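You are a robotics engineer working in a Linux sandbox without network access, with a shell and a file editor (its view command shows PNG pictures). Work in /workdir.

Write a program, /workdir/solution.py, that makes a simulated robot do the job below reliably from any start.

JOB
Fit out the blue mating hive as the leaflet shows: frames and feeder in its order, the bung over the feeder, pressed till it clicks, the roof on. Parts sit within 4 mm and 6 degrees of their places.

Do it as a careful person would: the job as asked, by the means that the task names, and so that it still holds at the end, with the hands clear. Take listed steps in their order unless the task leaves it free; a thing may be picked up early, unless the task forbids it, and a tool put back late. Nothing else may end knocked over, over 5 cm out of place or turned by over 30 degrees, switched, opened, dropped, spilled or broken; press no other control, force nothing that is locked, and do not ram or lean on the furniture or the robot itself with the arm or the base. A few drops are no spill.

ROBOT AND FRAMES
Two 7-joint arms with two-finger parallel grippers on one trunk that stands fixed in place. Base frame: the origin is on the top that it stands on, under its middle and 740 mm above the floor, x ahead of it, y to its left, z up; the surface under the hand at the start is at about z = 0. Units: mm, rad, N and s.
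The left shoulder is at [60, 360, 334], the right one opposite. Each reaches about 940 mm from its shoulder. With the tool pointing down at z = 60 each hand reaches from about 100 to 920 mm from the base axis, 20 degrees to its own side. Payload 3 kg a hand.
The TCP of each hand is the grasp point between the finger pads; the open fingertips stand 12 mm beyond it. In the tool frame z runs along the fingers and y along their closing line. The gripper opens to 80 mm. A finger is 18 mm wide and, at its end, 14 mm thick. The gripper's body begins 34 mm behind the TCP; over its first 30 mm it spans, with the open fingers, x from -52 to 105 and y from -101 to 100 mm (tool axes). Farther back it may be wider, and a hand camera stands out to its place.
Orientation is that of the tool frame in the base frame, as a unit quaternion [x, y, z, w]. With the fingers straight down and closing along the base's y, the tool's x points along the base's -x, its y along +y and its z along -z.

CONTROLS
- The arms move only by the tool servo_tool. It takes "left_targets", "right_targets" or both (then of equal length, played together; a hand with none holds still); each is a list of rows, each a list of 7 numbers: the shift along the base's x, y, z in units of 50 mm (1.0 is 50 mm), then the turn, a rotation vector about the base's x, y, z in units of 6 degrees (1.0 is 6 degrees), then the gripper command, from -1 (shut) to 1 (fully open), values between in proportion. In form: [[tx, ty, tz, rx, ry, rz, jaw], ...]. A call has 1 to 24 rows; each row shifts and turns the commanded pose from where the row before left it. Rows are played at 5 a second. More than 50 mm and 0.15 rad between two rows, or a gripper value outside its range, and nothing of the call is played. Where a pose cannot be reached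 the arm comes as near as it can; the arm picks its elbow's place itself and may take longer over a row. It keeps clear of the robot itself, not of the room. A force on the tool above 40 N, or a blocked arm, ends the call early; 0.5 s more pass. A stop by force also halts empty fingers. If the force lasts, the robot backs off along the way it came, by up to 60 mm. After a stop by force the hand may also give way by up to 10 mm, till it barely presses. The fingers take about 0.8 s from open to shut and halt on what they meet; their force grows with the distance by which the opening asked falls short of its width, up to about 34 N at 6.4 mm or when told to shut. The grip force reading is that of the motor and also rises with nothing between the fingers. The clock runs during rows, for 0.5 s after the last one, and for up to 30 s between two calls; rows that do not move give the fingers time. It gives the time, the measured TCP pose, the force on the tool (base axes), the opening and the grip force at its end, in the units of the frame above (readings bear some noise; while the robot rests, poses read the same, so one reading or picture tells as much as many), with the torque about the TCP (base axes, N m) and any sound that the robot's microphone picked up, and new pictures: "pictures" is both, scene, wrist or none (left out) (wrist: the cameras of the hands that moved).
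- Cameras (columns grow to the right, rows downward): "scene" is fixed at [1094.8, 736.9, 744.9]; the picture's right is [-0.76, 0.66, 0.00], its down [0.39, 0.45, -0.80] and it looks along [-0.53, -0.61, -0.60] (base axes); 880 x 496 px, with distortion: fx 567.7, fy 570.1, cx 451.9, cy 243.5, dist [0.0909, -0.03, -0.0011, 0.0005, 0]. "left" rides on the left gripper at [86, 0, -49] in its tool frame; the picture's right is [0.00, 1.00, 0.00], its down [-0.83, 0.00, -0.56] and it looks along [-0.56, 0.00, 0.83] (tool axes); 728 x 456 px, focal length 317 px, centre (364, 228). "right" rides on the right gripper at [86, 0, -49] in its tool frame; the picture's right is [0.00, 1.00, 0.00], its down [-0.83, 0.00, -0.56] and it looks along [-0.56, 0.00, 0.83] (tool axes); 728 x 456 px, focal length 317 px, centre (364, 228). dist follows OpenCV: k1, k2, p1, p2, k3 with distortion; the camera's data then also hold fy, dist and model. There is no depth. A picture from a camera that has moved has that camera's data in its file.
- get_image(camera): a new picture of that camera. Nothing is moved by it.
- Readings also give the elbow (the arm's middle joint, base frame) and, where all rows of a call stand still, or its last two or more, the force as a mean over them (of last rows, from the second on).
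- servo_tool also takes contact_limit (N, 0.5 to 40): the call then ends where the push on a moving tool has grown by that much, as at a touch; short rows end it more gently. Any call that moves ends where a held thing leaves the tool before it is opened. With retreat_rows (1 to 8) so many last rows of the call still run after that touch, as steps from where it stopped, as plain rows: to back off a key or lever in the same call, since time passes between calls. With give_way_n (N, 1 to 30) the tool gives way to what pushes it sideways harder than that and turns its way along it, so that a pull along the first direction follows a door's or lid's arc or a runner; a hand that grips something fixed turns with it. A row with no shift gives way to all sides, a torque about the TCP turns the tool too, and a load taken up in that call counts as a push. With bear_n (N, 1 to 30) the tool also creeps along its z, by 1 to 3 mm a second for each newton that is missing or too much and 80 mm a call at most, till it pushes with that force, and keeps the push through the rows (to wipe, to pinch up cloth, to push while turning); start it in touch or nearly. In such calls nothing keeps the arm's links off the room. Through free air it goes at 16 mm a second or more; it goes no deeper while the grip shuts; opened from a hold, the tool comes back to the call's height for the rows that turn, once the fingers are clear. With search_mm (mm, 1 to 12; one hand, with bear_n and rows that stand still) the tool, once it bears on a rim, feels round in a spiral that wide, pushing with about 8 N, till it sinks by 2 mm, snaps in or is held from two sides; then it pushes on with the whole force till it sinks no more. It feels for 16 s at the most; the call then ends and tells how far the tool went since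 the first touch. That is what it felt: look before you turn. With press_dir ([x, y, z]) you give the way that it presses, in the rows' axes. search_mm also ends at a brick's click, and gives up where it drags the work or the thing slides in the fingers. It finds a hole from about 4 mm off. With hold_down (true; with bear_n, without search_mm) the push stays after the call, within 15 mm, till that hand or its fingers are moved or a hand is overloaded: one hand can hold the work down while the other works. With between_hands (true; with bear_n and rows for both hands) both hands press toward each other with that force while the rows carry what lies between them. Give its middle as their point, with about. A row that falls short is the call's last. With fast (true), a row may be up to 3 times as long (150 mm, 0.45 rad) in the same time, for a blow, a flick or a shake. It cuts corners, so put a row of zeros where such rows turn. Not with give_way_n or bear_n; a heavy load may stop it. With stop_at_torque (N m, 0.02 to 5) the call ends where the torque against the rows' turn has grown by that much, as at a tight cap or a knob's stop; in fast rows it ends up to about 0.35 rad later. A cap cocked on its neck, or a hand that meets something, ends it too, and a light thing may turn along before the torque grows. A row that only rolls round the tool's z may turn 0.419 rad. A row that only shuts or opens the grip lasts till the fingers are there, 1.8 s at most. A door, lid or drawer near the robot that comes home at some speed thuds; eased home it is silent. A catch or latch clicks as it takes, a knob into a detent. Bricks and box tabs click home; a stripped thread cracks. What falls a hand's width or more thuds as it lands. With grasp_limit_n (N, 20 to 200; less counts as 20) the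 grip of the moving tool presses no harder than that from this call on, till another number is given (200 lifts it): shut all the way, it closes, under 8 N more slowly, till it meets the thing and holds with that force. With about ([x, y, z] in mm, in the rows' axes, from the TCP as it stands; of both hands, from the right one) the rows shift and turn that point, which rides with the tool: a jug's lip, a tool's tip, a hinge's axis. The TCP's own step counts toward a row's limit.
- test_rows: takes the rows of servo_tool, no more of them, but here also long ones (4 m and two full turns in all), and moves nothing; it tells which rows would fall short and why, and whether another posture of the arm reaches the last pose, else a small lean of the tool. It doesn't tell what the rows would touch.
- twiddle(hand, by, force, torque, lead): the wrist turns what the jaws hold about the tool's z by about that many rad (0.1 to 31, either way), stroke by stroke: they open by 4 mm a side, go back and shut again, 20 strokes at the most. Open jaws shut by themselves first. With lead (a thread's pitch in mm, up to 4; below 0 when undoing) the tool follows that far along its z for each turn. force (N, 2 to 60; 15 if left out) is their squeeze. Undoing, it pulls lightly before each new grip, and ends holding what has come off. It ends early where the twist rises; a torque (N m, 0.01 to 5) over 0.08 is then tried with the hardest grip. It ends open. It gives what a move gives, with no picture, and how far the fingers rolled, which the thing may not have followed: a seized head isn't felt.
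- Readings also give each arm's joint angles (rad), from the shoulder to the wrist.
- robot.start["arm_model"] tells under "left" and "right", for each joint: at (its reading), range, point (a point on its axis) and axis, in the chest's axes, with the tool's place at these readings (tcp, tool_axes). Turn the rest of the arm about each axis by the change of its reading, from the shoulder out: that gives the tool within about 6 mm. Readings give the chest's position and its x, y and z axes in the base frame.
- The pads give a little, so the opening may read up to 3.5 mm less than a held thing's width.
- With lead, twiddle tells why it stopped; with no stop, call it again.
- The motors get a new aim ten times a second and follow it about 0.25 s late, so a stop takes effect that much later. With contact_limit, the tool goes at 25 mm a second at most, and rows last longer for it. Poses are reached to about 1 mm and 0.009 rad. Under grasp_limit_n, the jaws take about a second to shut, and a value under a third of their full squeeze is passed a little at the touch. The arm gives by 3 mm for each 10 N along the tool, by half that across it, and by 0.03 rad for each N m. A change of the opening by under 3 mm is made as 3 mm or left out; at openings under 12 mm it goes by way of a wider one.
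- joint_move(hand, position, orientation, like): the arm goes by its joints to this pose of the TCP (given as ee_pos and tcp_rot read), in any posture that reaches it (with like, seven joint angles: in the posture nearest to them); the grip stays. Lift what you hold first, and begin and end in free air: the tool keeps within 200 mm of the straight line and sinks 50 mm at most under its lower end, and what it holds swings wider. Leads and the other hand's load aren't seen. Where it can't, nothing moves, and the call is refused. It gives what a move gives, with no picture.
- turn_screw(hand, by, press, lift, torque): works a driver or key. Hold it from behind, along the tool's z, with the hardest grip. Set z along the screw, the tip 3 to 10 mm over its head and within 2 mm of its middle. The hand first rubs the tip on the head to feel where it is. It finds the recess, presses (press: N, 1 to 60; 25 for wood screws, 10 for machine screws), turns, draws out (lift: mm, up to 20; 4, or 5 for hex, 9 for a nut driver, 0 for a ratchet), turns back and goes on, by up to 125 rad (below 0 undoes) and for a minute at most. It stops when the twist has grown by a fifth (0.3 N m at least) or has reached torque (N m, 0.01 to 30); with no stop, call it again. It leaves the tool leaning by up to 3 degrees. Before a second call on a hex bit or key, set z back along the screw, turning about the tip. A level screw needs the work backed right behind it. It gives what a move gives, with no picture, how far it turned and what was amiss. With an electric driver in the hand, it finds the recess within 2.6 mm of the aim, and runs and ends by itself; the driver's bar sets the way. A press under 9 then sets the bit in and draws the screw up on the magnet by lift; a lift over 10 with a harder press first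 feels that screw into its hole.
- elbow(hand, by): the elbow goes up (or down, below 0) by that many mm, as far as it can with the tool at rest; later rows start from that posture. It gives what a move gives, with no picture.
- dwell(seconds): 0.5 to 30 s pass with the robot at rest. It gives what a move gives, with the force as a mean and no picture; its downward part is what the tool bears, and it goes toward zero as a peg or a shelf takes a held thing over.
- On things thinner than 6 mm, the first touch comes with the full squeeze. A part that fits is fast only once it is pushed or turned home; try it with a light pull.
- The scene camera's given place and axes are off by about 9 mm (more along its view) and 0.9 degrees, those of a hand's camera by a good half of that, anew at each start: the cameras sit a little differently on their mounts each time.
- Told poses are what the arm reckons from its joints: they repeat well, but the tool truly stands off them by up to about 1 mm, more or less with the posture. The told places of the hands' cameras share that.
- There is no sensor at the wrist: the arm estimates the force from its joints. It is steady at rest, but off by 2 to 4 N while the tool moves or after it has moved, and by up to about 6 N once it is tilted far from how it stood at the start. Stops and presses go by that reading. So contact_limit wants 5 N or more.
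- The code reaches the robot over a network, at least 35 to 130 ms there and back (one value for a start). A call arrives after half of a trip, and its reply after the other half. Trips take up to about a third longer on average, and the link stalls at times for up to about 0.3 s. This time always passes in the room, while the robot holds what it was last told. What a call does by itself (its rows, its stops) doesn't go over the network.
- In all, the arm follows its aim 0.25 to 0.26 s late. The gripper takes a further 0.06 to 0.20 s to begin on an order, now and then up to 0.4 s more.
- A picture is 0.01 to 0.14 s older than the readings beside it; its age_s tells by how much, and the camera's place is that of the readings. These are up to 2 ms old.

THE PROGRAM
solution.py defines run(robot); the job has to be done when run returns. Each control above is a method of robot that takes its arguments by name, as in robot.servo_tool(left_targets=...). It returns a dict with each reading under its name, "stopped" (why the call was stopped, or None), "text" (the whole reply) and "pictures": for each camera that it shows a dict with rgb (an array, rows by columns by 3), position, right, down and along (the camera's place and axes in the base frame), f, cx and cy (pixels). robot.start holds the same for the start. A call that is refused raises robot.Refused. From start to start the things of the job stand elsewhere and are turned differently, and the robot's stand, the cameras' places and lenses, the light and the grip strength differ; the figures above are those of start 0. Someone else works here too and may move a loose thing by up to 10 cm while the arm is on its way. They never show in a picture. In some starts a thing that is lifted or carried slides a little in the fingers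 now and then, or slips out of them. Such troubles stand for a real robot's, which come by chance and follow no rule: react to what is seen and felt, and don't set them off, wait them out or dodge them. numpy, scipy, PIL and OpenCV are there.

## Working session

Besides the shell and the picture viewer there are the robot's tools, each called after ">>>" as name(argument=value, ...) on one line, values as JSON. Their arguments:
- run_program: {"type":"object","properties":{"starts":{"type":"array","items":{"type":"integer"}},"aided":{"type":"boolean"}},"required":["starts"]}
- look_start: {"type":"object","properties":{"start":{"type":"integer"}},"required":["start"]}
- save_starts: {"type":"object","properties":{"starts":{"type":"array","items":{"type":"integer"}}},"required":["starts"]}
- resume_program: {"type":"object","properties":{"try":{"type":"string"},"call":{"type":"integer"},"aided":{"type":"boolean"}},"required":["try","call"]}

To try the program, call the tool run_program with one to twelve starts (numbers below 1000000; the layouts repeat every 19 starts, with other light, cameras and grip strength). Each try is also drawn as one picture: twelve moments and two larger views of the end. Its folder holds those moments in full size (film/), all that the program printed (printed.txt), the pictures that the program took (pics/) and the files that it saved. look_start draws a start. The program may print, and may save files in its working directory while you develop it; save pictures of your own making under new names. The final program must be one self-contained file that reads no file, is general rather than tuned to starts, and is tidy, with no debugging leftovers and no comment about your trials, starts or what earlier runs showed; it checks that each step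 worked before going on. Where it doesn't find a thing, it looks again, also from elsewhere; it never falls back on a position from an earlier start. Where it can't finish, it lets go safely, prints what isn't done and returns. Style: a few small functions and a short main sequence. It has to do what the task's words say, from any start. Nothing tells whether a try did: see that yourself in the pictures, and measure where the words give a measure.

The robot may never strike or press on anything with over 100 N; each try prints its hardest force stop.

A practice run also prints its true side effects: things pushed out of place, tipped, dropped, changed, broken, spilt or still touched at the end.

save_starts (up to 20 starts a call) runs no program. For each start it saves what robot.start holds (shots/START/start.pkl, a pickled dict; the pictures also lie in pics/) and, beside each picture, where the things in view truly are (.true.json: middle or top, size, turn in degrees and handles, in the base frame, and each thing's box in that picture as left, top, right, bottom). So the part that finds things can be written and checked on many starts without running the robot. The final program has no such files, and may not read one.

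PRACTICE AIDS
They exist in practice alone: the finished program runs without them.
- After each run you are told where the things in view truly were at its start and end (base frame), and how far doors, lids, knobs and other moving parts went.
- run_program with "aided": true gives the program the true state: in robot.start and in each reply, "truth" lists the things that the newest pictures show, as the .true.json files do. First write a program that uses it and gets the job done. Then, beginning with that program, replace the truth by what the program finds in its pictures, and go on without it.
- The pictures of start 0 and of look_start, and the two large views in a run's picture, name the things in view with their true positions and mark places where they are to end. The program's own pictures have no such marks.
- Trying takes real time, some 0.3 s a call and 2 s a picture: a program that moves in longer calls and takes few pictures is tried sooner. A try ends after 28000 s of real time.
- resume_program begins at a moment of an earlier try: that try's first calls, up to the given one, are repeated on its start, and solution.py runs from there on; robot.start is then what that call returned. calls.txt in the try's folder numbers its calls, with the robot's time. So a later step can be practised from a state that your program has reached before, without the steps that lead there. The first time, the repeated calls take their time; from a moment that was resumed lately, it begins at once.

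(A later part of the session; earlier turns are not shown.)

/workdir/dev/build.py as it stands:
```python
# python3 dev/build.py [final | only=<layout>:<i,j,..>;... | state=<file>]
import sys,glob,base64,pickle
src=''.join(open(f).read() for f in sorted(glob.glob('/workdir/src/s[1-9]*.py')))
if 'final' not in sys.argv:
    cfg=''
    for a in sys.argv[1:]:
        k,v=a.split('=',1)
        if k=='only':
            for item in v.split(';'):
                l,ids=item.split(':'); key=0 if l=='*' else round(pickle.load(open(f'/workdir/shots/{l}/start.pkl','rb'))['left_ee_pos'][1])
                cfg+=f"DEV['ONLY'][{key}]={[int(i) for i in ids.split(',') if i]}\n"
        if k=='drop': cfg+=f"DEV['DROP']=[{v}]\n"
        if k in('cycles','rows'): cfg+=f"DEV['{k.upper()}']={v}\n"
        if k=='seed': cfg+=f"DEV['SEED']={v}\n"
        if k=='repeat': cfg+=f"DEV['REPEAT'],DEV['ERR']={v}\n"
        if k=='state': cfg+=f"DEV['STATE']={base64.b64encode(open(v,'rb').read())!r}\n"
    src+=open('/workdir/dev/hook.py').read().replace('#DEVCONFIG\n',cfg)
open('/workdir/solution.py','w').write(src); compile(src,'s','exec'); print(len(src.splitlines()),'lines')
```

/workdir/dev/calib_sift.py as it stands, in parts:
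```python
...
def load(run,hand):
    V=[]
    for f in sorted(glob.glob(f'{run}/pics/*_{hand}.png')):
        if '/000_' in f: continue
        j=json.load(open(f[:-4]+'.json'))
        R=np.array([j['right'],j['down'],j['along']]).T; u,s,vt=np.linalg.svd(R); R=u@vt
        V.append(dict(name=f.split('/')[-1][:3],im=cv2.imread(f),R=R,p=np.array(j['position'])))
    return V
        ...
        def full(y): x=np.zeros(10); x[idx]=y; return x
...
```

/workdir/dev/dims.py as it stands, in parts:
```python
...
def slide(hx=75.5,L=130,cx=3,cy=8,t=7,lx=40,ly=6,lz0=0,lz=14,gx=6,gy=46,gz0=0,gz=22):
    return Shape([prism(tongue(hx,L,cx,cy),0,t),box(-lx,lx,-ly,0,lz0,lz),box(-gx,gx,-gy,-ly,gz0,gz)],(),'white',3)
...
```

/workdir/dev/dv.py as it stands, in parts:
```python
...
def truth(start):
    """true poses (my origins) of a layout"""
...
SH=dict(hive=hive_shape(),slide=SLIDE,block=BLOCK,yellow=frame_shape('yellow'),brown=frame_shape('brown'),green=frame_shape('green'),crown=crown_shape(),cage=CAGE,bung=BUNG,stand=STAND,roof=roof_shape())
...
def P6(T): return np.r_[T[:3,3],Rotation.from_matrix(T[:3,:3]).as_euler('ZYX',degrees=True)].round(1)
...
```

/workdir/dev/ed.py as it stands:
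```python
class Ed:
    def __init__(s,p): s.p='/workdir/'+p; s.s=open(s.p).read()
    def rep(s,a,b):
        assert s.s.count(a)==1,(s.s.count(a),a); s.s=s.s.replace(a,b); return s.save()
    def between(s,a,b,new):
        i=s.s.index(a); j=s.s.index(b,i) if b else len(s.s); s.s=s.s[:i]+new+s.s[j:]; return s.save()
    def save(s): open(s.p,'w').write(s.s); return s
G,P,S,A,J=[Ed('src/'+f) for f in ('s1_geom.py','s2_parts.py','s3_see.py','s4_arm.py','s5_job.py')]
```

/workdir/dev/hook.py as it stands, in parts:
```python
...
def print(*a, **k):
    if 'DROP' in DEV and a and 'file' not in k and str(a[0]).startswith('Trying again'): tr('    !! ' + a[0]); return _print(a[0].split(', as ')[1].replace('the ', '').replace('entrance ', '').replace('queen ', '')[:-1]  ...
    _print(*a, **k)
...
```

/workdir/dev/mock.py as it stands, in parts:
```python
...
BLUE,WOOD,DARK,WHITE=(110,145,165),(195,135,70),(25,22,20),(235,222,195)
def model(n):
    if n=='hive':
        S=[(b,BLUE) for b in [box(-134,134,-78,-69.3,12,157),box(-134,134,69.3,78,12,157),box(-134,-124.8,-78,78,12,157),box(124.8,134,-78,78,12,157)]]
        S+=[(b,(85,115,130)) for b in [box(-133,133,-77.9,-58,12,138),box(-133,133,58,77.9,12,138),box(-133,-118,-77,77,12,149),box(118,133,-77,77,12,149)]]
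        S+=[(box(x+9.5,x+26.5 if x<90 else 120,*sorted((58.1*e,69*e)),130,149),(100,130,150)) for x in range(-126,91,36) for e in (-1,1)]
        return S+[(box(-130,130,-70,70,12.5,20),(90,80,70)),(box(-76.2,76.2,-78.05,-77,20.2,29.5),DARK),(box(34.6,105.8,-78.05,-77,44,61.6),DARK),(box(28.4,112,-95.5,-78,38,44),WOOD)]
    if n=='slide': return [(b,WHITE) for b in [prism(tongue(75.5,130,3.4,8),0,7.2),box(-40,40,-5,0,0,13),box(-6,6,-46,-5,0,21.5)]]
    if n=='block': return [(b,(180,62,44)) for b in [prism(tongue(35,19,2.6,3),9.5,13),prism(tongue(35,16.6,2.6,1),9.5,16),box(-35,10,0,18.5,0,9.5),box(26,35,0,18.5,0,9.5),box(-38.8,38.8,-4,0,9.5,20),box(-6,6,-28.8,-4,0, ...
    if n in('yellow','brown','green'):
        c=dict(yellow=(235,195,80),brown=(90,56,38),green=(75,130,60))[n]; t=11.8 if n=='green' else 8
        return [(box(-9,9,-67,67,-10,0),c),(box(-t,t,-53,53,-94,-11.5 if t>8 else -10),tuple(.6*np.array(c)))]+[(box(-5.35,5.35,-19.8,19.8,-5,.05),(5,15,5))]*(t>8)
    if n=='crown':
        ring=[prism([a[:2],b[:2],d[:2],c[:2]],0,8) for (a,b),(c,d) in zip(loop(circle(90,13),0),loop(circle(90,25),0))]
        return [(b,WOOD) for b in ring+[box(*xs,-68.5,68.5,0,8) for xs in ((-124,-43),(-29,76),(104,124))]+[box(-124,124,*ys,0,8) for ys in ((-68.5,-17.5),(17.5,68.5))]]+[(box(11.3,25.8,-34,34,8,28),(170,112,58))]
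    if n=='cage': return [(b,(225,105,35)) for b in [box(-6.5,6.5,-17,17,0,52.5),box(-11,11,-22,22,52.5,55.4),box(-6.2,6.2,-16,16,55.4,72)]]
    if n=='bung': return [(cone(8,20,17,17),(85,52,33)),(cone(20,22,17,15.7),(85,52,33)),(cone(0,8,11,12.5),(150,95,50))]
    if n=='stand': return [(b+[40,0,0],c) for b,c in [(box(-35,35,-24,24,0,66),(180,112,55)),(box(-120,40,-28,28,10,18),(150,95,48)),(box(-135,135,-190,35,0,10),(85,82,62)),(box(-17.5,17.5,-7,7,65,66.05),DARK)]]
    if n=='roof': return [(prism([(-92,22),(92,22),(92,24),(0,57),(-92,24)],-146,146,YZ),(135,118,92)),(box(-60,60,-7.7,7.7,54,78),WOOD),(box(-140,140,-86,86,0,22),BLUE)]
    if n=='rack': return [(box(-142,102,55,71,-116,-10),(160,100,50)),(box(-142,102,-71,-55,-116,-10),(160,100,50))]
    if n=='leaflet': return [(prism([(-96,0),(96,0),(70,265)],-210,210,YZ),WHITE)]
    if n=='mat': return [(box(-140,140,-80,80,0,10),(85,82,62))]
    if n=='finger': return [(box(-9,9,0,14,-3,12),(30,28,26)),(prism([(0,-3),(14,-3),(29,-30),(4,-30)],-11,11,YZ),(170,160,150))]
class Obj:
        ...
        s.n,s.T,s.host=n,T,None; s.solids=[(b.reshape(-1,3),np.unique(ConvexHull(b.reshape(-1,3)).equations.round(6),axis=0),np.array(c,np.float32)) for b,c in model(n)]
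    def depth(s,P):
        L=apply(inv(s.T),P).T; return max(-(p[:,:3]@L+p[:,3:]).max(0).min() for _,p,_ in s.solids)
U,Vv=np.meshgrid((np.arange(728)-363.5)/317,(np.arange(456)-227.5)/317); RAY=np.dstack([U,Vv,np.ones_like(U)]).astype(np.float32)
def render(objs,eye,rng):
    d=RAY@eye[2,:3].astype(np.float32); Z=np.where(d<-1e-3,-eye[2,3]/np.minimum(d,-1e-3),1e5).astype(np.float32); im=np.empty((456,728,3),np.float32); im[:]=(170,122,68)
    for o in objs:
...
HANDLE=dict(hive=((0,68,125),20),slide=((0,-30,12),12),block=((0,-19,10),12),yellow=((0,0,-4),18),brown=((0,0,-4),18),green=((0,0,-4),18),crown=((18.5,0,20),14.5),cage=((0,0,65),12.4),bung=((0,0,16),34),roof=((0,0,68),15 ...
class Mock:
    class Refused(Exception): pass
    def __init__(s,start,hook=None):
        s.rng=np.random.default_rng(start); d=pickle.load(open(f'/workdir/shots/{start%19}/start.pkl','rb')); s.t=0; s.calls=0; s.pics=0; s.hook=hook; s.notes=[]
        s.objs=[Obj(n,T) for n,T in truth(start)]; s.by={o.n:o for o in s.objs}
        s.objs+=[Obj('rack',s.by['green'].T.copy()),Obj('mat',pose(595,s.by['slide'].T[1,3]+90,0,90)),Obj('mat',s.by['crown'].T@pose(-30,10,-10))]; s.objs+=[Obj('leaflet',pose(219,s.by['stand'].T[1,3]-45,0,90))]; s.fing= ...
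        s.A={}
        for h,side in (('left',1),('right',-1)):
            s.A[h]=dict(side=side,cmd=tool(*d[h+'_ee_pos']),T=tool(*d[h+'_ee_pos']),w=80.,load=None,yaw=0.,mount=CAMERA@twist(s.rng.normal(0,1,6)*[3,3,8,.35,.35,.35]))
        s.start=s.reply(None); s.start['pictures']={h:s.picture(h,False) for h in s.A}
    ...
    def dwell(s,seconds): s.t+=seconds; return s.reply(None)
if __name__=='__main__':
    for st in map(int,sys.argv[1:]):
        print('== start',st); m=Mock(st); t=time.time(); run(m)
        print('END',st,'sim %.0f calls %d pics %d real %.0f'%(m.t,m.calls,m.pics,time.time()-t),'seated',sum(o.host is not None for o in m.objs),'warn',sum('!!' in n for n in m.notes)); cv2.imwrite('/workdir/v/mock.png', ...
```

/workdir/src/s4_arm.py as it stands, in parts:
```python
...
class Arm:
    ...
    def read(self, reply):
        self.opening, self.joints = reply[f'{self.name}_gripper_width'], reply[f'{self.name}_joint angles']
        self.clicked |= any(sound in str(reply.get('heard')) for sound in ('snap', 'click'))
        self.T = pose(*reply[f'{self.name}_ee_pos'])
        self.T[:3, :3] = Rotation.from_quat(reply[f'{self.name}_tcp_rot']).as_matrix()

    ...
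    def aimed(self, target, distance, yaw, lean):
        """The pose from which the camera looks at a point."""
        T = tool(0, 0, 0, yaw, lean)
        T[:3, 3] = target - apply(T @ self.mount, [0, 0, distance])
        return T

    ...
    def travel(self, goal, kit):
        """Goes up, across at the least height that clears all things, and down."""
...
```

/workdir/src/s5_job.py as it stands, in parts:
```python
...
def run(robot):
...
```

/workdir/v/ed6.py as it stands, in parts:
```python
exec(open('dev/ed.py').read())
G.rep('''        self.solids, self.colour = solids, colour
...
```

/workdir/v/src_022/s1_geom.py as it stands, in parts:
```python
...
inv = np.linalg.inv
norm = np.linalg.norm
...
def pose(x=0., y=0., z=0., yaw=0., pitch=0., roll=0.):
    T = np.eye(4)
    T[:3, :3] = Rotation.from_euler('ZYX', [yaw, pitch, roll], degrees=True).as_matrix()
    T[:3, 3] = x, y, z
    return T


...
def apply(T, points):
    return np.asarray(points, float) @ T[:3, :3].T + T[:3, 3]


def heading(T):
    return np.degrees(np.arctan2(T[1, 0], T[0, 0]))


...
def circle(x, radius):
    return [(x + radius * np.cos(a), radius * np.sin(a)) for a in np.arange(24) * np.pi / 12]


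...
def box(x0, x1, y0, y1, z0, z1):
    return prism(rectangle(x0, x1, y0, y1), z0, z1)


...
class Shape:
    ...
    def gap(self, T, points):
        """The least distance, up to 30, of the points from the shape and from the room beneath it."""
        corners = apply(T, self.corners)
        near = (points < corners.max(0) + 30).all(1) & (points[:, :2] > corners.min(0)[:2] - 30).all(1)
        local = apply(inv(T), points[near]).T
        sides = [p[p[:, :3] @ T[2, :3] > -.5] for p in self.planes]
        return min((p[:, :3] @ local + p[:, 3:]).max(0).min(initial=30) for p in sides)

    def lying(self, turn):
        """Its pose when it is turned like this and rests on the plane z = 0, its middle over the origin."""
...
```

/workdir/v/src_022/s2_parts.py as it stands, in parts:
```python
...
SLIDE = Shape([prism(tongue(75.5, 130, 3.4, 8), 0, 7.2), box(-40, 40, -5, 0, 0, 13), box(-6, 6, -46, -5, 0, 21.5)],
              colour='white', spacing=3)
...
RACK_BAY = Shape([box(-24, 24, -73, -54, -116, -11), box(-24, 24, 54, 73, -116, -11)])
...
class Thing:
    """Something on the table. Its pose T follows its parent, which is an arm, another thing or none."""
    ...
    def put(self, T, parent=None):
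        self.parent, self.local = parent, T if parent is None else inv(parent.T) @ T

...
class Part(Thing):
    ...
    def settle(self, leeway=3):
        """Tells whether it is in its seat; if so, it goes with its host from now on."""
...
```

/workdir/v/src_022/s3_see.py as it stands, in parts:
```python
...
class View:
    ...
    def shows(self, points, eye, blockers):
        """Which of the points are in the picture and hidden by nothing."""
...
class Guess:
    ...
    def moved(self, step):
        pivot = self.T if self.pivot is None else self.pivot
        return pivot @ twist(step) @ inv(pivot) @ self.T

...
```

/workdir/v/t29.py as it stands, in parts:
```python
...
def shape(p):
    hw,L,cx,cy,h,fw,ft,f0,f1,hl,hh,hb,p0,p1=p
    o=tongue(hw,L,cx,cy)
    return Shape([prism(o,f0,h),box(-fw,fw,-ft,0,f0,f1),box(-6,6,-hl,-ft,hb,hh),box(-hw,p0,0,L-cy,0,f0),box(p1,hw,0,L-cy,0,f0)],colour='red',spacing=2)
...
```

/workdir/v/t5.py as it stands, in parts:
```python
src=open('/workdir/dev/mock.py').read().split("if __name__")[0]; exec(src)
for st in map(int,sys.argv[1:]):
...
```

View /workdir/v/a.png

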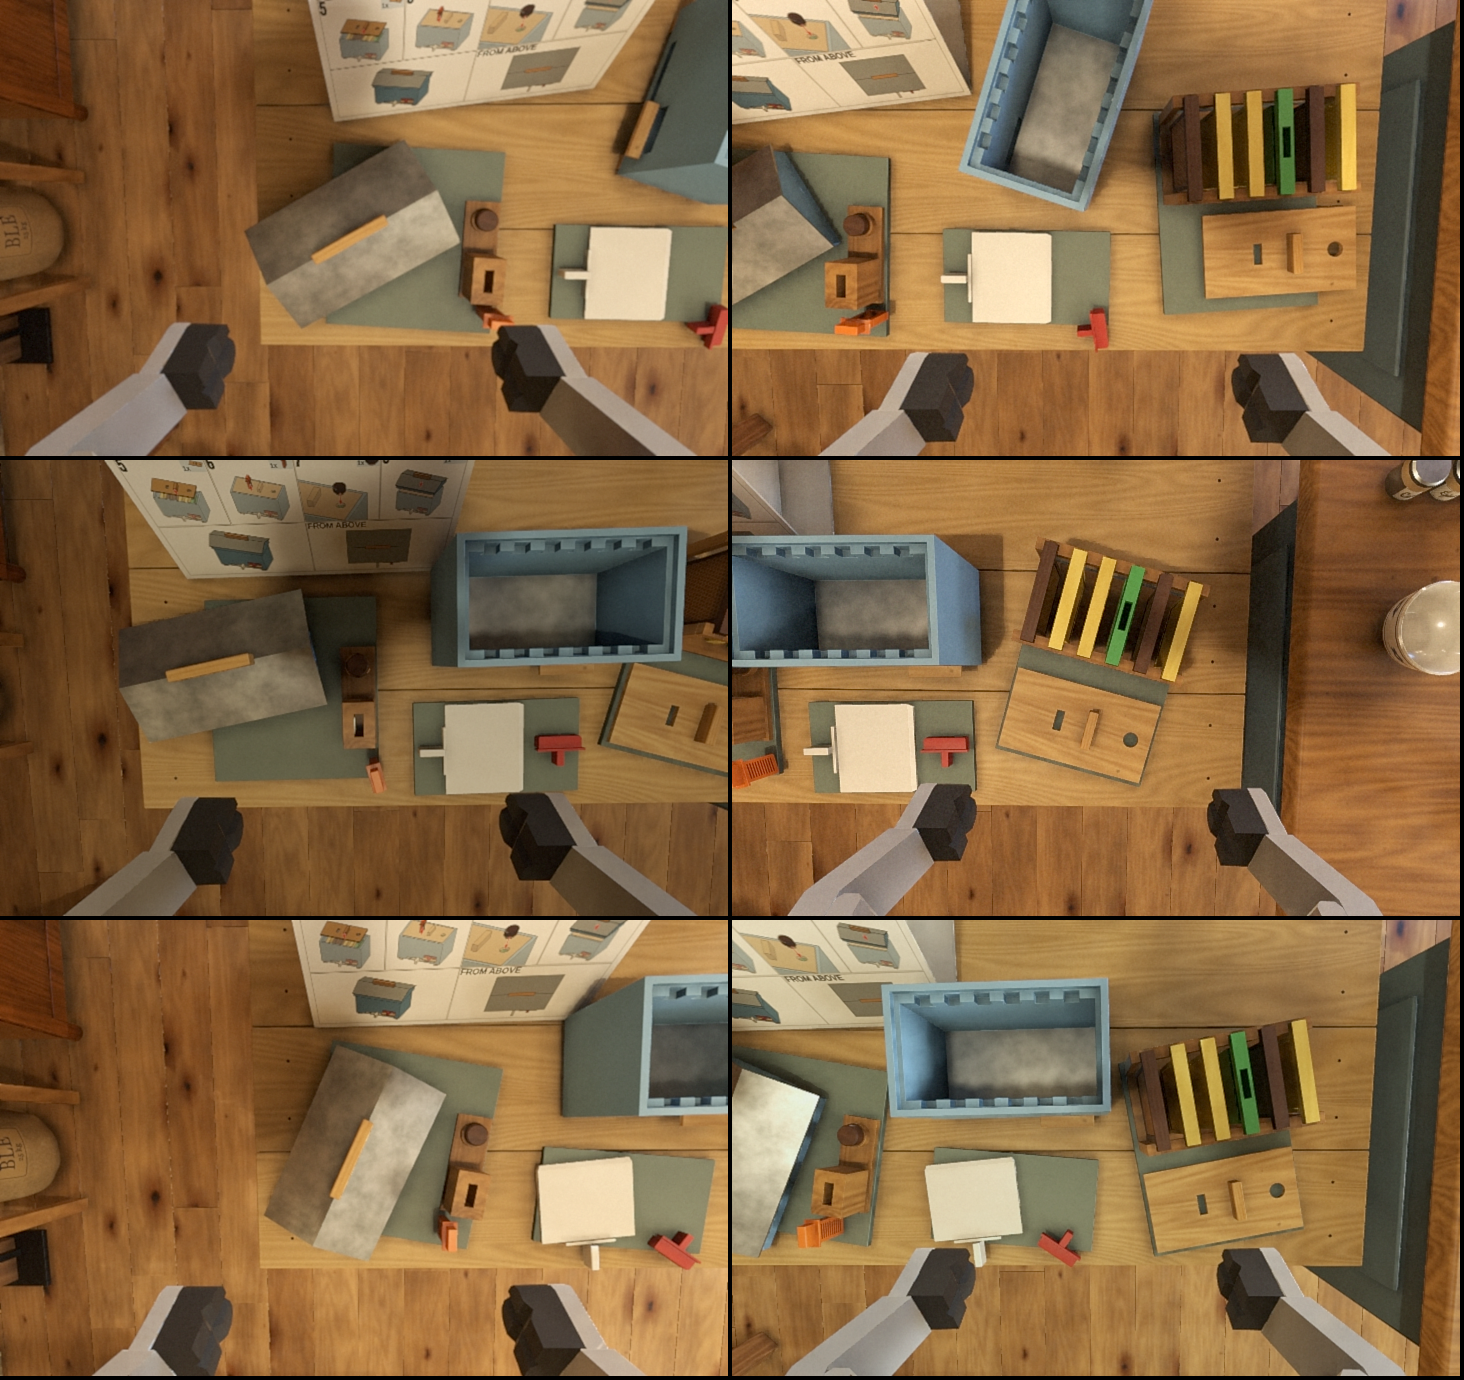

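```bash
cd /workdir; cat > v/t81.py <<'E'
exec(open('/workdir/dev/dv.py').read())
for l in range(19):
    T={}
    for c in ('scene','left','right'):
        for t in json.load(open(f'shots/{l}/pics/000_{c}.true.json'))['things']: T[t['name']]=t
    tr=truth(l); by=dict(tr)
    F=[M for n,M in tr if n in('yellow','brown','green')]; mid=np.mean([M[:3,3] for M in F],0)
    B=lambda n: pose(*T[n]['centre'][:2],0,T[n]['yaw']) if n in T else None
    s=f'{l:2d} nfr {len(F)} '
    R,L,Fr=B('right hive board'),B('left hive board'),B('front hive board')
    if R is not None: s+=f"rack {apply(inv(R),mid)[:2].round()} crown {P6(inv(R)@by['crown'])[[0,1,3]].round()} {T['right hive board']['size']} "
    if L is not None: s+=f"| stand {P6(inv(L)@by['stand'])[[0,1,3]].round()} cage {P6(inv(L)@by['cage'])[[0,1,3]].round()} roof {P6(inv(L)@by['roof'])[[0,1,3]].round()} {T['left hive board']['size']}"
    if Fr is not None: s+=f"| slide {P6(inv(Fr)@by['slide']@pose(y=42))[[0,1,3]].round()} block {P6(inv(Fr)@by['block']@pose(y=-5))[[0,1,3]].round()}"
    print(s)
E
python3 v/t81.py
```

```text
 0 nfr 6 rack [ 1. 90.] crown [102. -99.  -8.] [260.0, 336.0, 108.0] | slide [-44. -12. 173.] block [113. -20. -89.]
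 1 nfr 6 rack [-1. 90.] crown [ -0. -90.  -0.] [260.0, 336.0, 108.0] | stand [108. -10. -90.] cage [ 119. -121.  136.] roof [-124.  -34.   43.] [280.0, 304.0, 66.0]| slide [-45.  -1. -90.] block [98. -5. -0.]
 2 nfr 6 rack [ 0. 90.] crown [  57. -120.    6.] [260.0, 336.0, 108.0] | stand [108. -11. -90.] cage [ 102. -124.  -11.] roof [-93.  52.  -2.] [280.0, 304.0, 66.0]| slide [-46.   1. -90.] block [98. -4. -0.]
 3 nfr 6 rack [-0. 89.] crown [  0. -90.   0.] [260.0, 336.0, 108.0] | stand [108.  -9. -90.] cage [  95. -122.  -32.] roof [-45.   0.  90.] [280.0, 304.0, 66.0]| slide [-50.  -1.  95.] block [98. -5.  0.]
 4 nfr 6 rack [ 1. 90.] crown [  46.  -67. -178.] [260.0, 336.0, 108.0] | stand [108. -10. -90.] cage [  -5. -112. -150.] roof [-101.   49.    0.] [280.0, 304.0, 66.0]| slide [-58. -33.  15.] block [98. -4. -0.]
 5 nfr 6 rack [ 1. 90.] crown [  -3. -112.    6.] [260.0, 336.0, 108.0] | stand [107. -11. -90.] cage [108. -51.   0.] roof [-44.  -1.  90.] [280.0, 304.0, 66.0]| slide [-46.   0. -90.] block [ 98. -43. 123.]
 6 nfr 6 rack [-0. 90.] crown [  0. -89.   0.] [260.0, 336.0, 108.0] | stand [109. -11. -90.] cage [108. -52.   0.] roof [-123.  -48.   33.] [280.0, 304.0, 66.0]
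 7 nfr 6 rack [ 1. 90.] crown [ -0. -91.   0.] [260.0, 336.0, 108.0] | stand [108. -10. -90.] cage [  89. -116. -170.] roof [ -76.  -25. -104.] [280.0, 304.0, 66.0]| slide [-61. -25.  11.] block [ 90. -64. 151.]
 8 nfr 6 rack [ 1. 90.] crown [ -0. -91.  -0.] [260.0, 336.0, 108.0] | stand [108. -10. -90.] cage [ 123. -113.  -56.] roof [-101.   12.   30.] [280.0, 304.0, 66.0]| slide [-46.   1. -90.] block [ 96. -71.  -4.]
 9 nfr 6 rack [ 0. 90.] crown [  1. -90.   0.] [260.0, 336.0, 108.0] | stand [109. -10. -90.] cage [  84. -138. -114.] roof [-52. -57.  88.] [280.0, 304.0, 66.0]| slide [-67.   2.  93.] block [ 96. -49.  69.]
10 nfr 6 rack [-0. 90.] crown [  0. -90.   0.] [260.0, 336.0, 108.0] | stand [108. -10. -90.] cage [ 113. -130.  -76.] roof [ -84.  -87. -178.] [280.0, 304.0, 66.0]| slide [-46.  -1. -90.] block [98. -5.  0.]
11 nfr 6 rack [-1. 90.] crown [  0. -90.   0.] [260.0, 336.0, 108.0] | slide [-46.  -0. -90.] block [98. -5.  0.]
12 nfr 6 | stand [108. -10. -90.] cage [ 132. -126.  138.] roof [-85. -38.   6.] [280.0, 304.0, 66.0]| slide [-46.   0. -90.] block [98. -5.  0.]
13 nfr 6 rack [ 0. 90.] crown [  34. -119.  176.] [260.0, 336.0, 108.0] | stand [108. -10. -90.] cage [ 134. -143.  -74.] roof [-97. -48.  -8.] [280.0, 304.0, 66.0]| slide [-46.  -1. -90.] block [98. -6. -0.]
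14 nfr 6 rack [ 0. 89.] crown [ -1. -90.   0.] [260.0, 336.0, 108.0] | stand [108.  -9. -90.] cage [ 123. -122.   -3.] roof [-127.    6.  163.] [280.0, 304.0, 66.0]
15 nfr 6 rack [-1. 90.] crown [ 63. -73.   0.] [260.0, 336.0, 108.0] | stand [108. -10. -90.] cage [ 128. -112.   88.] roof [-102.    3. -148.] [280.0, 304.0, 66.0]| slide [-46.  -1. -90.] block [112. -85. -82.]
16 nfr 6 rack [-1. 89.] crown [   4. -113.   -8.] [260.0, 336.0, 108.0] | slide [-46.  -0. -90.] block [98. -6. -0.]
17 nfr 6 rack [-0. 89.] crown [  46. -109.   -6.] [260.0, 336.0, 108.0] | slide [-46.  -0. -90.] block [98. -5. -0.]
18 nfr 6 rack [-1. 90.] crown [  1. -90.   0.] [260.0, 336.0, 108.0] | stand [108.  -9. -90.] cage [108. -49.  -0.] roof [-57. -58.  84.] [280.0, 304.0, 66.0]| slide [ -40.  -22. -174.] block [102.  35. 162.]
```

```bash
cd /workdir; python3 - <<'E'
s=open('dev/mock.py').read()
s=s.replace("""[(box(-35,35,-24,24,0,66),(180,112,55)),(box(-120,40,-28,28,10,18),(150,95,48)),(box(-135,135,-190,35,0,10),(85,82,62)),(box(-17.5,17.5,-7,7,65,66.05),DARK)]]""","""[(box(-35,35,-24,24,0,66),(180,112,55)),(box(-120,40,-28,28,10,18),(150,95,48)),(box(-17.5,17.5,-7,7,65,66.05),DARK)]]""")
s=s.replace("""[(box(-142,102,55,71,-116,-10),(160,100,50)),(box(-142,102,-71,-55,-116,-10),(160,100,50))]""","""[(box(-127,127,55,73,10,106),(160,100,50)),(box(-127,127,-73,-55,10,106),(160,100,50))]""")
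s=s.replace("""    if n=='mat': return [(box(-140,140,-80,80,0,10),(85,82,62))]""","""    if n=='fmat': return [(box(-140,140,-80,80,0,10),(85,82,62))]
    if n=='lmat': return [(box(-140,140,-152,152,0,10),(85,82,62))]
    if n=='rmat': return [(box(-130,130,-168,168,0,10),(85,82,62))]""")
s=s.replace("""    def depth(s,P):
        L=apply(inv(s.T),P).T; return max""","""    def depth(s,P):
        if not hasattr(s,'lo'): c=np.vstack([q[0] for q in s.solids]); s.lo,s.hi=c.min(0)-3,c.max(0)+3
        L=(P-s.T[:3,3])@s.T[:3,:3]; L=L[((L>s.lo)&(L<s.hi)).all(1)].T
        if not L.size: return -3
        return max""")
a=s.index("        s.objs=[Obj(n,T) for n,T in truth(start)]"); b=s.index("        s.A={}")
s=s[:a]+"""        s.objs=[Obj(n,T) for n,T in layout(start)]; s.by={o.n:o for o in s.objs}; s.fing=[Obj('finger',np.eye(4)) for _ in range(2)]
"""+s[b:]
s=s.replace("class Mock:","""def layout(start):
    T={}; tr=truth(start); by=dict(tr)
    for c in ('scene','left','right'):
        for t in json.load(open(f'/workdir/shots/{start%19}/pics/000_{c}.true.json'))['things']: T[t['name']]=pose(*t['centre'][:2],0,t['yaw'])
    mid=np.mean([M[:3,3] for n,M in tr if n in('yellow','brown','green')],0); rack=pose(*mid[:2],0,heading(by['green']))
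    l=start%19; hy={5:240,15:231,18:240}.get(l,by['hive'][1,3])
    fm=T.get('front hive board',by['slide']@pose(0,42,-10)@inv(pose(-46,0,0,-90)))
    return tr+[('rack',rack),('rmat',rack@pose(y=-90)),('lmat',by['stand']@inv(pose(108,-10,0,-90))),('fmat',fm),('leaflet',T.get('hive leaflet',pose(235,-89,0,97) if l==15 else pose(min(219,by['hive'][0,3]-180) if l not in(5,18) else 219,hy-320,0,90)))]
class Mock:""")
open('dev/mock.py','w').write(s)
E
cat > dev/mockr.py <<'E'
# the mock on made-up layouts; 'fast' = planning only, with true poses for the pictures
import sys; args=sys.argv[1:]; sys.argv=sys.argv[:1]
exec(open('/workdir/dev/mock.py').read().split("if __name__")[0])
def hull(o,T,grow=0):
    P=np.vstack([apply(T,c)[:,:2] for c,_,_ in o.solids])
    P=(P[:,None]+grow*np.array(circle(0,1))[None]).reshape(-1,2)
    return cv2.convexHull(P.astype(np.float32))
def apart(m,o,T,grow,skip): return all(cv2.intersectConvexConvex(hull(o,T,grow),hull(q,q.T))[0]<1 for q in m.objs if q is not o and q.n not in skip)
MATS=('fmat','lmat','rmat')
def shuffle(m,rng,phive=.5):
    B=m.by; l=m.layout; moved=[]
    if l in(5,15,18): B['hive'].T=pose(400,235,0,90)
    B['slide'].T=B['fmat'].T@pose(-46,0,10,-90)@pose(y=-42); B['block'].T=B['fmat'].T@pose(98,0,10); B['crown'].T=B['rmat'].T@pose(0,-90,10)
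    B['roof'].T=B['lmat'].T@pose(-44,0,10,90); B['cage'].T=B['lmat'].T@pose(108,-51,14)
    for mat,names in (('fmat',('slide','block')),('lmat',('stand','bung','cage','roof')),('rmat',('rack','crown','yellow','brown','green'))):
        for _ in range(20):
            D=B[mat].T@pose(*rng.uniform(-20,20,2),0,rng.uniform(-5,5))@inv(B[mat].T)
            if apart(m,B[mat],D@B[mat].T,8,names) and (mat!='fmat' or 572<(D@B[mat].T)[0,3]<618):
                for o in m.objs:
                    if o.n in (mat,*names): o.T=D@o.T
                break
    for n,prob,mat in (('hive',phive,None),('slide',.7,'fmat'),('block',.7,'fmat'),('crown',.5,'rmat'),('roof',.8,'lmat'),('cage',.8,'lmat')):
        o=B[n]; mid=SH[n].middle*[1,1,0]; c=apply(o.T,mid)
        for _ in range(400 if rng.random()<prob else 0):
            d=rng.uniform(-100,100,2); T=pose(*c[:2]+d,0 if n=='hive' else 10,rng.uniform(-180,180))@pose(*-mid); p=apply(T,mid)
            if norm(d)>100 or p[0]>680: continue
            if mat and B[mat].depth(np.array([[*p[:2],5]]))<4.9: continue
            if mat and n in('slide','crown') and min(B[mat].depth(np.array([[*p[:2]+e,5]])) for e in ((35,0),(-35,0),(0,35),(0,-35)))<4.9: continue
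            if apart(m,o,T,rng.uniform(12,30) if n=='hive' else 12,('bung',mat)): o.T=T; moved.append(f'{n} {p[:2].round().astype(int)} {heading(T):.0f}'); break
    return moved
def blind(m):
    """replaces all seeing by the true poses"""
    global survey,confirm,refresh,line_up,seated,track_down,covered_table
    pair={}
    def true(t): return pair[t].T
    def survey(bench):
        k=bench.kit; left=[o for o in m.objs]
        for t in k.things:
            n=t.shape.colour if t in k.frames else dict(zip((k.hive,k.slide,k.block,k.crown,k.cage,k.bung,k.roof,k.stand),'hive slide block crown cage bung roof stand'.split())).get(t,t.name)
            if t is k.frames[0] or t in k.frames[1:]:
                o=min((o for o in left if o.n==n),key=lambda o:o.T[1,3])
            else: o=next(o for o in left if o.n==n)
            left.remove(o); pair[t]=o; t.put(o.T)
        k.mat=apply(k.slide.T,SLIDE.middle)[:2]
        for f in k.frames: k.things.append(Thing('rack',RACK_BAY,0,180)); k.things[-1].put(f.T)
        for a in bench.arms[::-1]: a.travel(a.aimed((510,340 if a.side>0 else -230,0),540,0,30),k)
    def confirm(bench,arm,part): part.put(true(part)); return True
    def refresh(bench,thing,arm=None): thing.put(true(thing),thing.parent)
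    def track_down(bench,part): part.astray=False; part.put(true(part))
    def line_up(kit,arm,part): part.put(true(part),arm); return True
    def seated(kit,arm,part,seat): part.put(true(part)); return part.settle()
    def covered_table(views,blockers,area):
        c=np.mgrid[slice(*area[0],3),slice(*area[1],3),5:6].reshape(3,-1).T.astype(float); keep=np.zeros(len(c),bool)
        for n in (*MATS,'leaflet'):
            o=m.by[n]; L=apply(inv(o.T),c).T
            for _,p,_ in o.solids: keep|=(p[:,:3]@L+p[:,3:]).max(0)<0
        for v in views: pass
        seen=np.any([v.shows(c*[1,1,0],v.eye,blockers) for v in views],0)
        return (c*[1,1,0])[keep&seen]
    m.picture=lambda h,draw=True,old=m.picture: {**old(h,False),'rgb':np.zeros((456,728,3),np.uint8)}
def made(st,phive=.5):
    m=Mock(st); m.layout=st%19; m.moved=shuffle(m,np.random.default_rng(st+1000),phive); return m
def plan_picture(m):
    im=np.full((620,1500,3),(68,122,170),np.uint8)
    for o in sorted(m.objs,key=lambda o:max(apply(o.T,c)[:,2].max() for c,_,_ in o.solids)):
        for c,_,col in o.solids:
            P=apply(o.T,c); h=cv2.convexHull(np.c_[P[:,1]+720,P[:,0]-110].astype(np.int32)); cv2.fillConvexPoly(im,h,[int(v) for v in col[::-1]]); cv2.polylines(im,[h],True,(0,0,0))
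    y=int(m.by['fmat'].T[1,3])+720; return im[:,max(0,y-450):y+450]
if __name__=='__main__':
  fast='fast' in args; upto=next((int(a[5:]) for a in args if a.startswith('upto=')),12); ph=next((float(a[5:]) for a in args if a.startswith('hive=')),.5)
  _attempt=attempt
  def attempt(bench,part):
      if bench.kit.parts.index(part)<upto: _attempt(bench,part)
  for st in [n for a in args if a[0].isdigit() for n in range(int(a.split('-')[0]),int(a.split('-')[-1])+1)]:
    m=made(st,ph); print('== layout',st,st%19,m.moved,flush=True); t=time.time()
    if fast: blind(m)
    run(m)
    print('END',st,'sim %.0f calls %d pics %d real %.0f'%(m.t,m.calls,m.pics,time.time()-t),'seated',sum(o.host is not None for o in m.objs),'warn',sorted({n for n in m.notes if '!!' in n}),flush=True)
E
export OMP_NUM_THREADS=1; timeout 300 python3 dev/mockr.py fast 200-202 2>&1 | grep -v -e ' seat ' | cut -c1-200 | uniq | head -70
```

```text
== layout 200 10 ['block [675 278] -99', 'crown [643 590] -50', 'roof [ 585 -243] 89', 'cage [625 -60] -179']
   MOCK t=20 grip left block [1.7 0.1 4.4] [171.  -0.  -0.]
   MOCK t=35 down block [687. 533.  17.] 90 drop -1.0
   MOCK t=44 grip left slide [ 5.2 -0.1  2.6] [-88.   0.  -0.]
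   MOCK t=54 down slide [619. 164.   9.] 0 drop -0.9
   MOCK t=65 grip left slide [-3.3 -0.2  6. ] [ 90. -20.  -0.]
   MOCK t=104 grip left block [ 1.7 -0.1  7.6] [-180.  -28.    0.]
   MOCK t=131 grip left yellow [-0.1  0.1  2.6] [ 0. -0.  0.]
   MOCK t=152 grip left brown [-0.2 -1.4  2.3] [  0.   0. -12.]
   MOCK t=173 grip left brown [-0.1 -0.1  2.4] [ 0. -0. -0.]
   MOCK t=194 grip left yellow [-0.1 -0.1  2.6] [ 0. -0.  0.]
   MOCK t=215 grip left yellow [-0.   0.   2.3] [0. 0. 0.]
   MOCK t=236 grip left green [-0.1 -0.1  5.9] [0. 0. 0.]
   MOCK t=258 grip left crown [-0.1 -0.3  2.9] [40.  0.  0.]
   MOCK t=286 grip left cage [0.  0.1 5.3] [-89.   0.  -0.]
   MOCK t=311 grip left bung [ 0.4 -0.2  6.8] [-144.    0.    0.]
   MOCK t=343 grip right roof [ 0.  -0.1  3.9] [89.  0. -0.]
END 200 sim 364 calls 175 pics 0 real 110 seated 12 warn []
== layout 201 11 ['hive [387 -17] 124', 'slide [644 -92] 69', 'crown [591 356] 51', 'roof [ 491 -475] 58']
   MOCK t=32 grip left hive [ 0.1 -0.2  3.4] [-56.  -0.   0.]
   MOCK t=40 down hive [400. -22.  -1.] 90 drop -0.8
   MOCK t=50 grip left block [-1.8 -0.2  3.9] [-178.   -0.   -0.]
   MOCK t=60 down block [533. 290.  17.] 90 drop -1.0
   MOCK t=81 grip right slide [-2.9  0.1  6.1] [159. -20.  -0.]
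   MOCK t=124 grip left block [1.6 0.  7.6] [180. -28.  -0.]
   MOCK t=150 grip left yellow [-0.1 -0.2  2.9] [-12.  -0.  -0.]
   MOCK t=172 grip left brown [-0.2  0.1  2.5] [168.  -0.  -0.]
   MOCK t=194 grip left brown [-0.  -0.   2.6] [-12.   0.  -0.]
   MOCK t=216 grip left yellow [0.2 0.2 2.6] [-12.   0.  -0.]
   MOCK t=237 grip left yellow [0.  0.1 2.6] [-12.  -0.  -0.]
   MOCK t=258 grip left green [ 0.2 -0.1  5.8] [-12.  -0.  -0.]
   MOCK t=280 grip left crown [0.1 0.  3. ] [-39.  -0.   0.]
   MOCK t=315 grip right cage [-0.   0.1  4.9] [179.   0.  -0.]
   MOCK t=349 grip left bung [0.  0.2 6.2] [-121.   -0.    0.]
   MOCK t=381 grip right roof [0.1 0.  3.9] [58. -0. -0.]
END 201 sim 401 calls 189 pics 2 real 80 seated 12 warn []
== layout 202 12 ['hive [327 289] 179', 'slide [600 145] -93', 'block [588 299] 116', 'cage [656 -48] 106']
   MOCK t=34 grip right hive [0.1 0.1 3.1] [179.   0.   0.]
   MOCK t=44 down hive [375. 275.  -1.] 90 drop -0.7
   MOCK t=65 grip left block [1.9 0.1 4.9] [26.  0.  0.]
   MOCK t=75 down block [629. 446.  17.] 90 drop -0.9
   MOCK t=85 grip left slide [5.  0.2 2.2] [177.   0.   0.]
   MOCK t=97 down slide [600. 193.   9.] 0 drop -0.7
   MOCK t=123 grip right hive [-0.1 -0.2  3.2] [90. -0. -0.]
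   MOCK t=131 down hive [395. 224.  -1.] 90 drop -1.2
   MOCK t=152 grip left slide [-3.2  0.2  6.3] [ 90. -20.   0.]
   MOCK t=191 grip left block [1.4 0.2 7.7] [-180.  -28.   -0.]
   MOCK t=218 grip left yellow [0.1 0.2 2.6] [-4.  0. -0.]
   MOCK t=239 grip left brown [ 0.1 -1.   2.6] [ -4.   0. -12.]
   MOCK t=260 grip left brown [-0.1  0.1  2.2] [-4.  0. -0.]
   MOCK t=281 grip left yellow [-0.1 -0.1  2.4] [-4.  0. -0.]
   MOCK t=302 grip left yellow [0.1 0.  2.6] [-4. -0.  0.]
   MOCK t=323 grip left green [0.1 0.2 5.8] [-4.  0.  0.]
   MOCK t=344 grip left crown [-1.2  0.4  4.4] [-4. 15.  0.]
   MOCK t=370 grip left cage [-0.3 -0.1  4.9] [-164.   -0.    0.]
   MOCK t=393 grip left bung [0.  0.3 7. ] [-124.    0.   -0.]
   MOCK t=416 grip left roof [0.1 0.  4.2] [-4. -0. -0.]
END 202 sim 436 calls 204 pics 4 real 101 seated 12 warn []
```

```bash
cd /workdir; export OMP_NUM_THREADS=1; timeout 500 python3 -m cProfile -o v/prof.out dev/mockr.py fast 202 upto=3 >/dev/null 2>&1; python3 -c "
import pstats; pstats.Stats('v/prof.out').sort_stats('cumtime').print_stats(28)" | cut -c1-140 | tail -36
```

```text
         8943157 function calls (8899477 primitive calls) in 63.054 seconds

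   Ordered by: cumulative time
   List reduced from 2388 to 28 due to restriction <28>

   ncalls  tottime  percall  cumtime  percall filename:lineno(function)
    388/1    0.046    0.000   63.058   63.058 {built-in method builtins.exec}
        1    0.000    0.000   63.058   63.058 dev/mockr.py:1(<module>)
        1    0.000    0.000   59.988   59.988 /workdir/src/s5_job.py:593(run)
       12    0.000    0.000   57.617    4.801 dev/mockr.py:72(attempt)
        3    0.000    0.000   57.617   19.206 /workdir/src/s5_job.py:572(attempt)
        4    0.002    0.001   57.617   14.404 /workdir/src/s5_job.py:528(install)
   105787   16.468    0.000   47.534    0.000 /workdir/src/s1_geom.py:172(gap)
     5554    0.458    0.000   45.725    0.008 /workdir/src/s2_parts.py:220(room)
        2    0.001    0.000   37.250   18.625 /workdir/src/s5_job.py:487(clear_front)
       36    0.003    0.000   22.780    0.633 /workdir/src/s4_arm.py:115(travel)
    12242    0.028    0.000   21.058    0.002 {built-in method builtins.max}
     1586    0.091    0.000   20.509    0.013 /workdir/src/s5_job.py:499(free)
       36    0.004    0.000   19.869    0.552 {built-in method _bisect.bisect_right}
      324    0.055    0.000   19.865    0.061 /workdir/src/s4_arm.py:126(clear)
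        4    0.000    0.000   18.262    4.565 /workdir/src/s5_job.py:332(shift)
  1062230   16.551    0.000   16.551    0.000 {method 'reduce' of 'numpy.ufunc' objects}
       11    0.001    0.000   13.837    1.258 /workdir/src/s5_job.py:28(send)
129172/101524    0.535    0.000   13.787    0.000 {built-in method builtins.min}
   231935    0.452    0.000   12.938    0.000 {method 'all' of 'numpy.ndarray' objects}
       47    0.025    0.001   12.876    0.274 /workdir/src/s5_job.py:239(plan)
        7    0.001    0.000   11.504    1.643 /workdir/src/s5_job.py:280(take)
     1584    0.015    0.000    8.946    0.006 /workdir/src/s5_job.py:218(room_about)
        1    0.001    0.001    8.905    8.905 /workdir/src/s5_job.py:517(make_ready)
     1492    0.016    0.000    7.406    0.005 /workdir/src/s5_job.py:253(<genexpr>)
   400075    3.295    0.000    7.210    0.000 /workdir/src/s1_geom.py:178(<genexpr>)
       43    0.001    0.000    6.848    0.159 /workdir/src/s5_job.py:512(plan_fitting)
```

```bash
cd /workdir; cp -r src v/src_023; python3 - <<'E'
exec(open('dev/ed.py').read())
G.between("        corners = apply(T, self.corners)\n        near =","        sides =",'''        corners = apply(T, self.corners)
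        (x0, y0, _), (x1, y1, z1), (x, y, z) = corners.min(0) - 30, corners.max(0) + 30, points.T
        near = points[(x > x0) & (x < x1) & (y > y0) & (y < y1) & (z < z1)]
        if not len(near):
            return 30
        local = (near - T[:3, 3]) @ T[:3, :3]
''')
G.rep("min((p[:, :3] @ local + p[:, 3:]).max(0).min(initial=30) for p in sides)","min((p[:, :3] @ local.T + p[:, 3:]).max(0).min(initial=30) for p in sides)")
E
export OMP_NUM_THREADS=1; timeout 500 python3 -m cProfile -o v/prof.out dev/mockr.py fast 202 upto=3 >/dev/null 2>&1; python3 -c "
import pstats; pstats.Stats('v/prof.out').sort_stats('cumtime').print_stats(22)" | cut -c1-140 | tail -26
```

```text
   ncalls  tottime  percall  cumtime  percall filename:lineno(function)
    388/1    0.045    0.000   18.910   18.910 {built-in method builtins.exec}
        1    0.000    0.000   18.910   18.910 dev/mockr.py:1(<module>)
        1    0.000    0.000   16.563   16.563 /workdir/src/s5_job.py:593(run)
       12    0.000    0.000   15.676    1.306 dev/mockr.py:72(attempt)
        3    0.000    0.000   15.676    5.225 /workdir/src/s5_job.py:572(attempt)
        4    0.001    0.000   15.676    3.919 /workdir/src/s5_job.py:528(install)
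        2    0.000    0.000    9.967    4.984 /workdir/src/s5_job.py:487(clear_front)
   105787    5.318    0.000    8.714    0.000 /workdir/src/s1_geom.py:172(gap)
     5554    0.164    0.000    7.896    0.001 /workdir/src/s2_parts.py:220(room)
    12242    0.018    0.000    5.663    0.000 {built-in method builtins.max}
       36    0.002    0.000    5.369    0.149 /workdir/src/s4_arm.py:115(travel)
     1586    0.046    0.000    5.309    0.003 /workdir/src/s5_job.py:499(free)
        4    0.000    0.000    4.609    1.152 /workdir/src/s5_job.py:332(shift)
       36    0.004    0.000    3.504    0.097 {built-in method _bisect.bisect_right}
      324    0.035    0.000    3.500    0.011 /workdir/src/s4_arm.py:126(clear)
       47    0.016    0.000    3.433    0.073 /workdir/src/s5_job.py:239(plan)
       11    0.001    0.000    3.266    0.297 /workdir/src/s5_job.py:28(send)
40804/34774    0.088    0.000    3.214    0.000 {built-in method builtins.min}
      100    0.009    0.000    3.035    0.030 /workdir/src/s4_arm.py:73(play)
      102    0.190    0.002    2.834    0.028 <string>:107(servo_tool)
        7    0.001    0.000    2.818    0.403 /workdir/src/s5_job.py:280(take)
        1    0.000    0.000    2.127    2.127 /workdir/src/s5_job.py:517(make_ready)
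```

```bash
cd /workdir; export OMP_NUM_THREADS=1; python3 dev/build.py; (nice python3 dev/mockr.py fast 200-239 > v/r2.txt 2>&1 &) ; (nice python3 dev/mockr.py fast 240-279 > v/r3.txt 2>&1 &); sleep 2; echo ok
```

```text
1494 lines
ok
```

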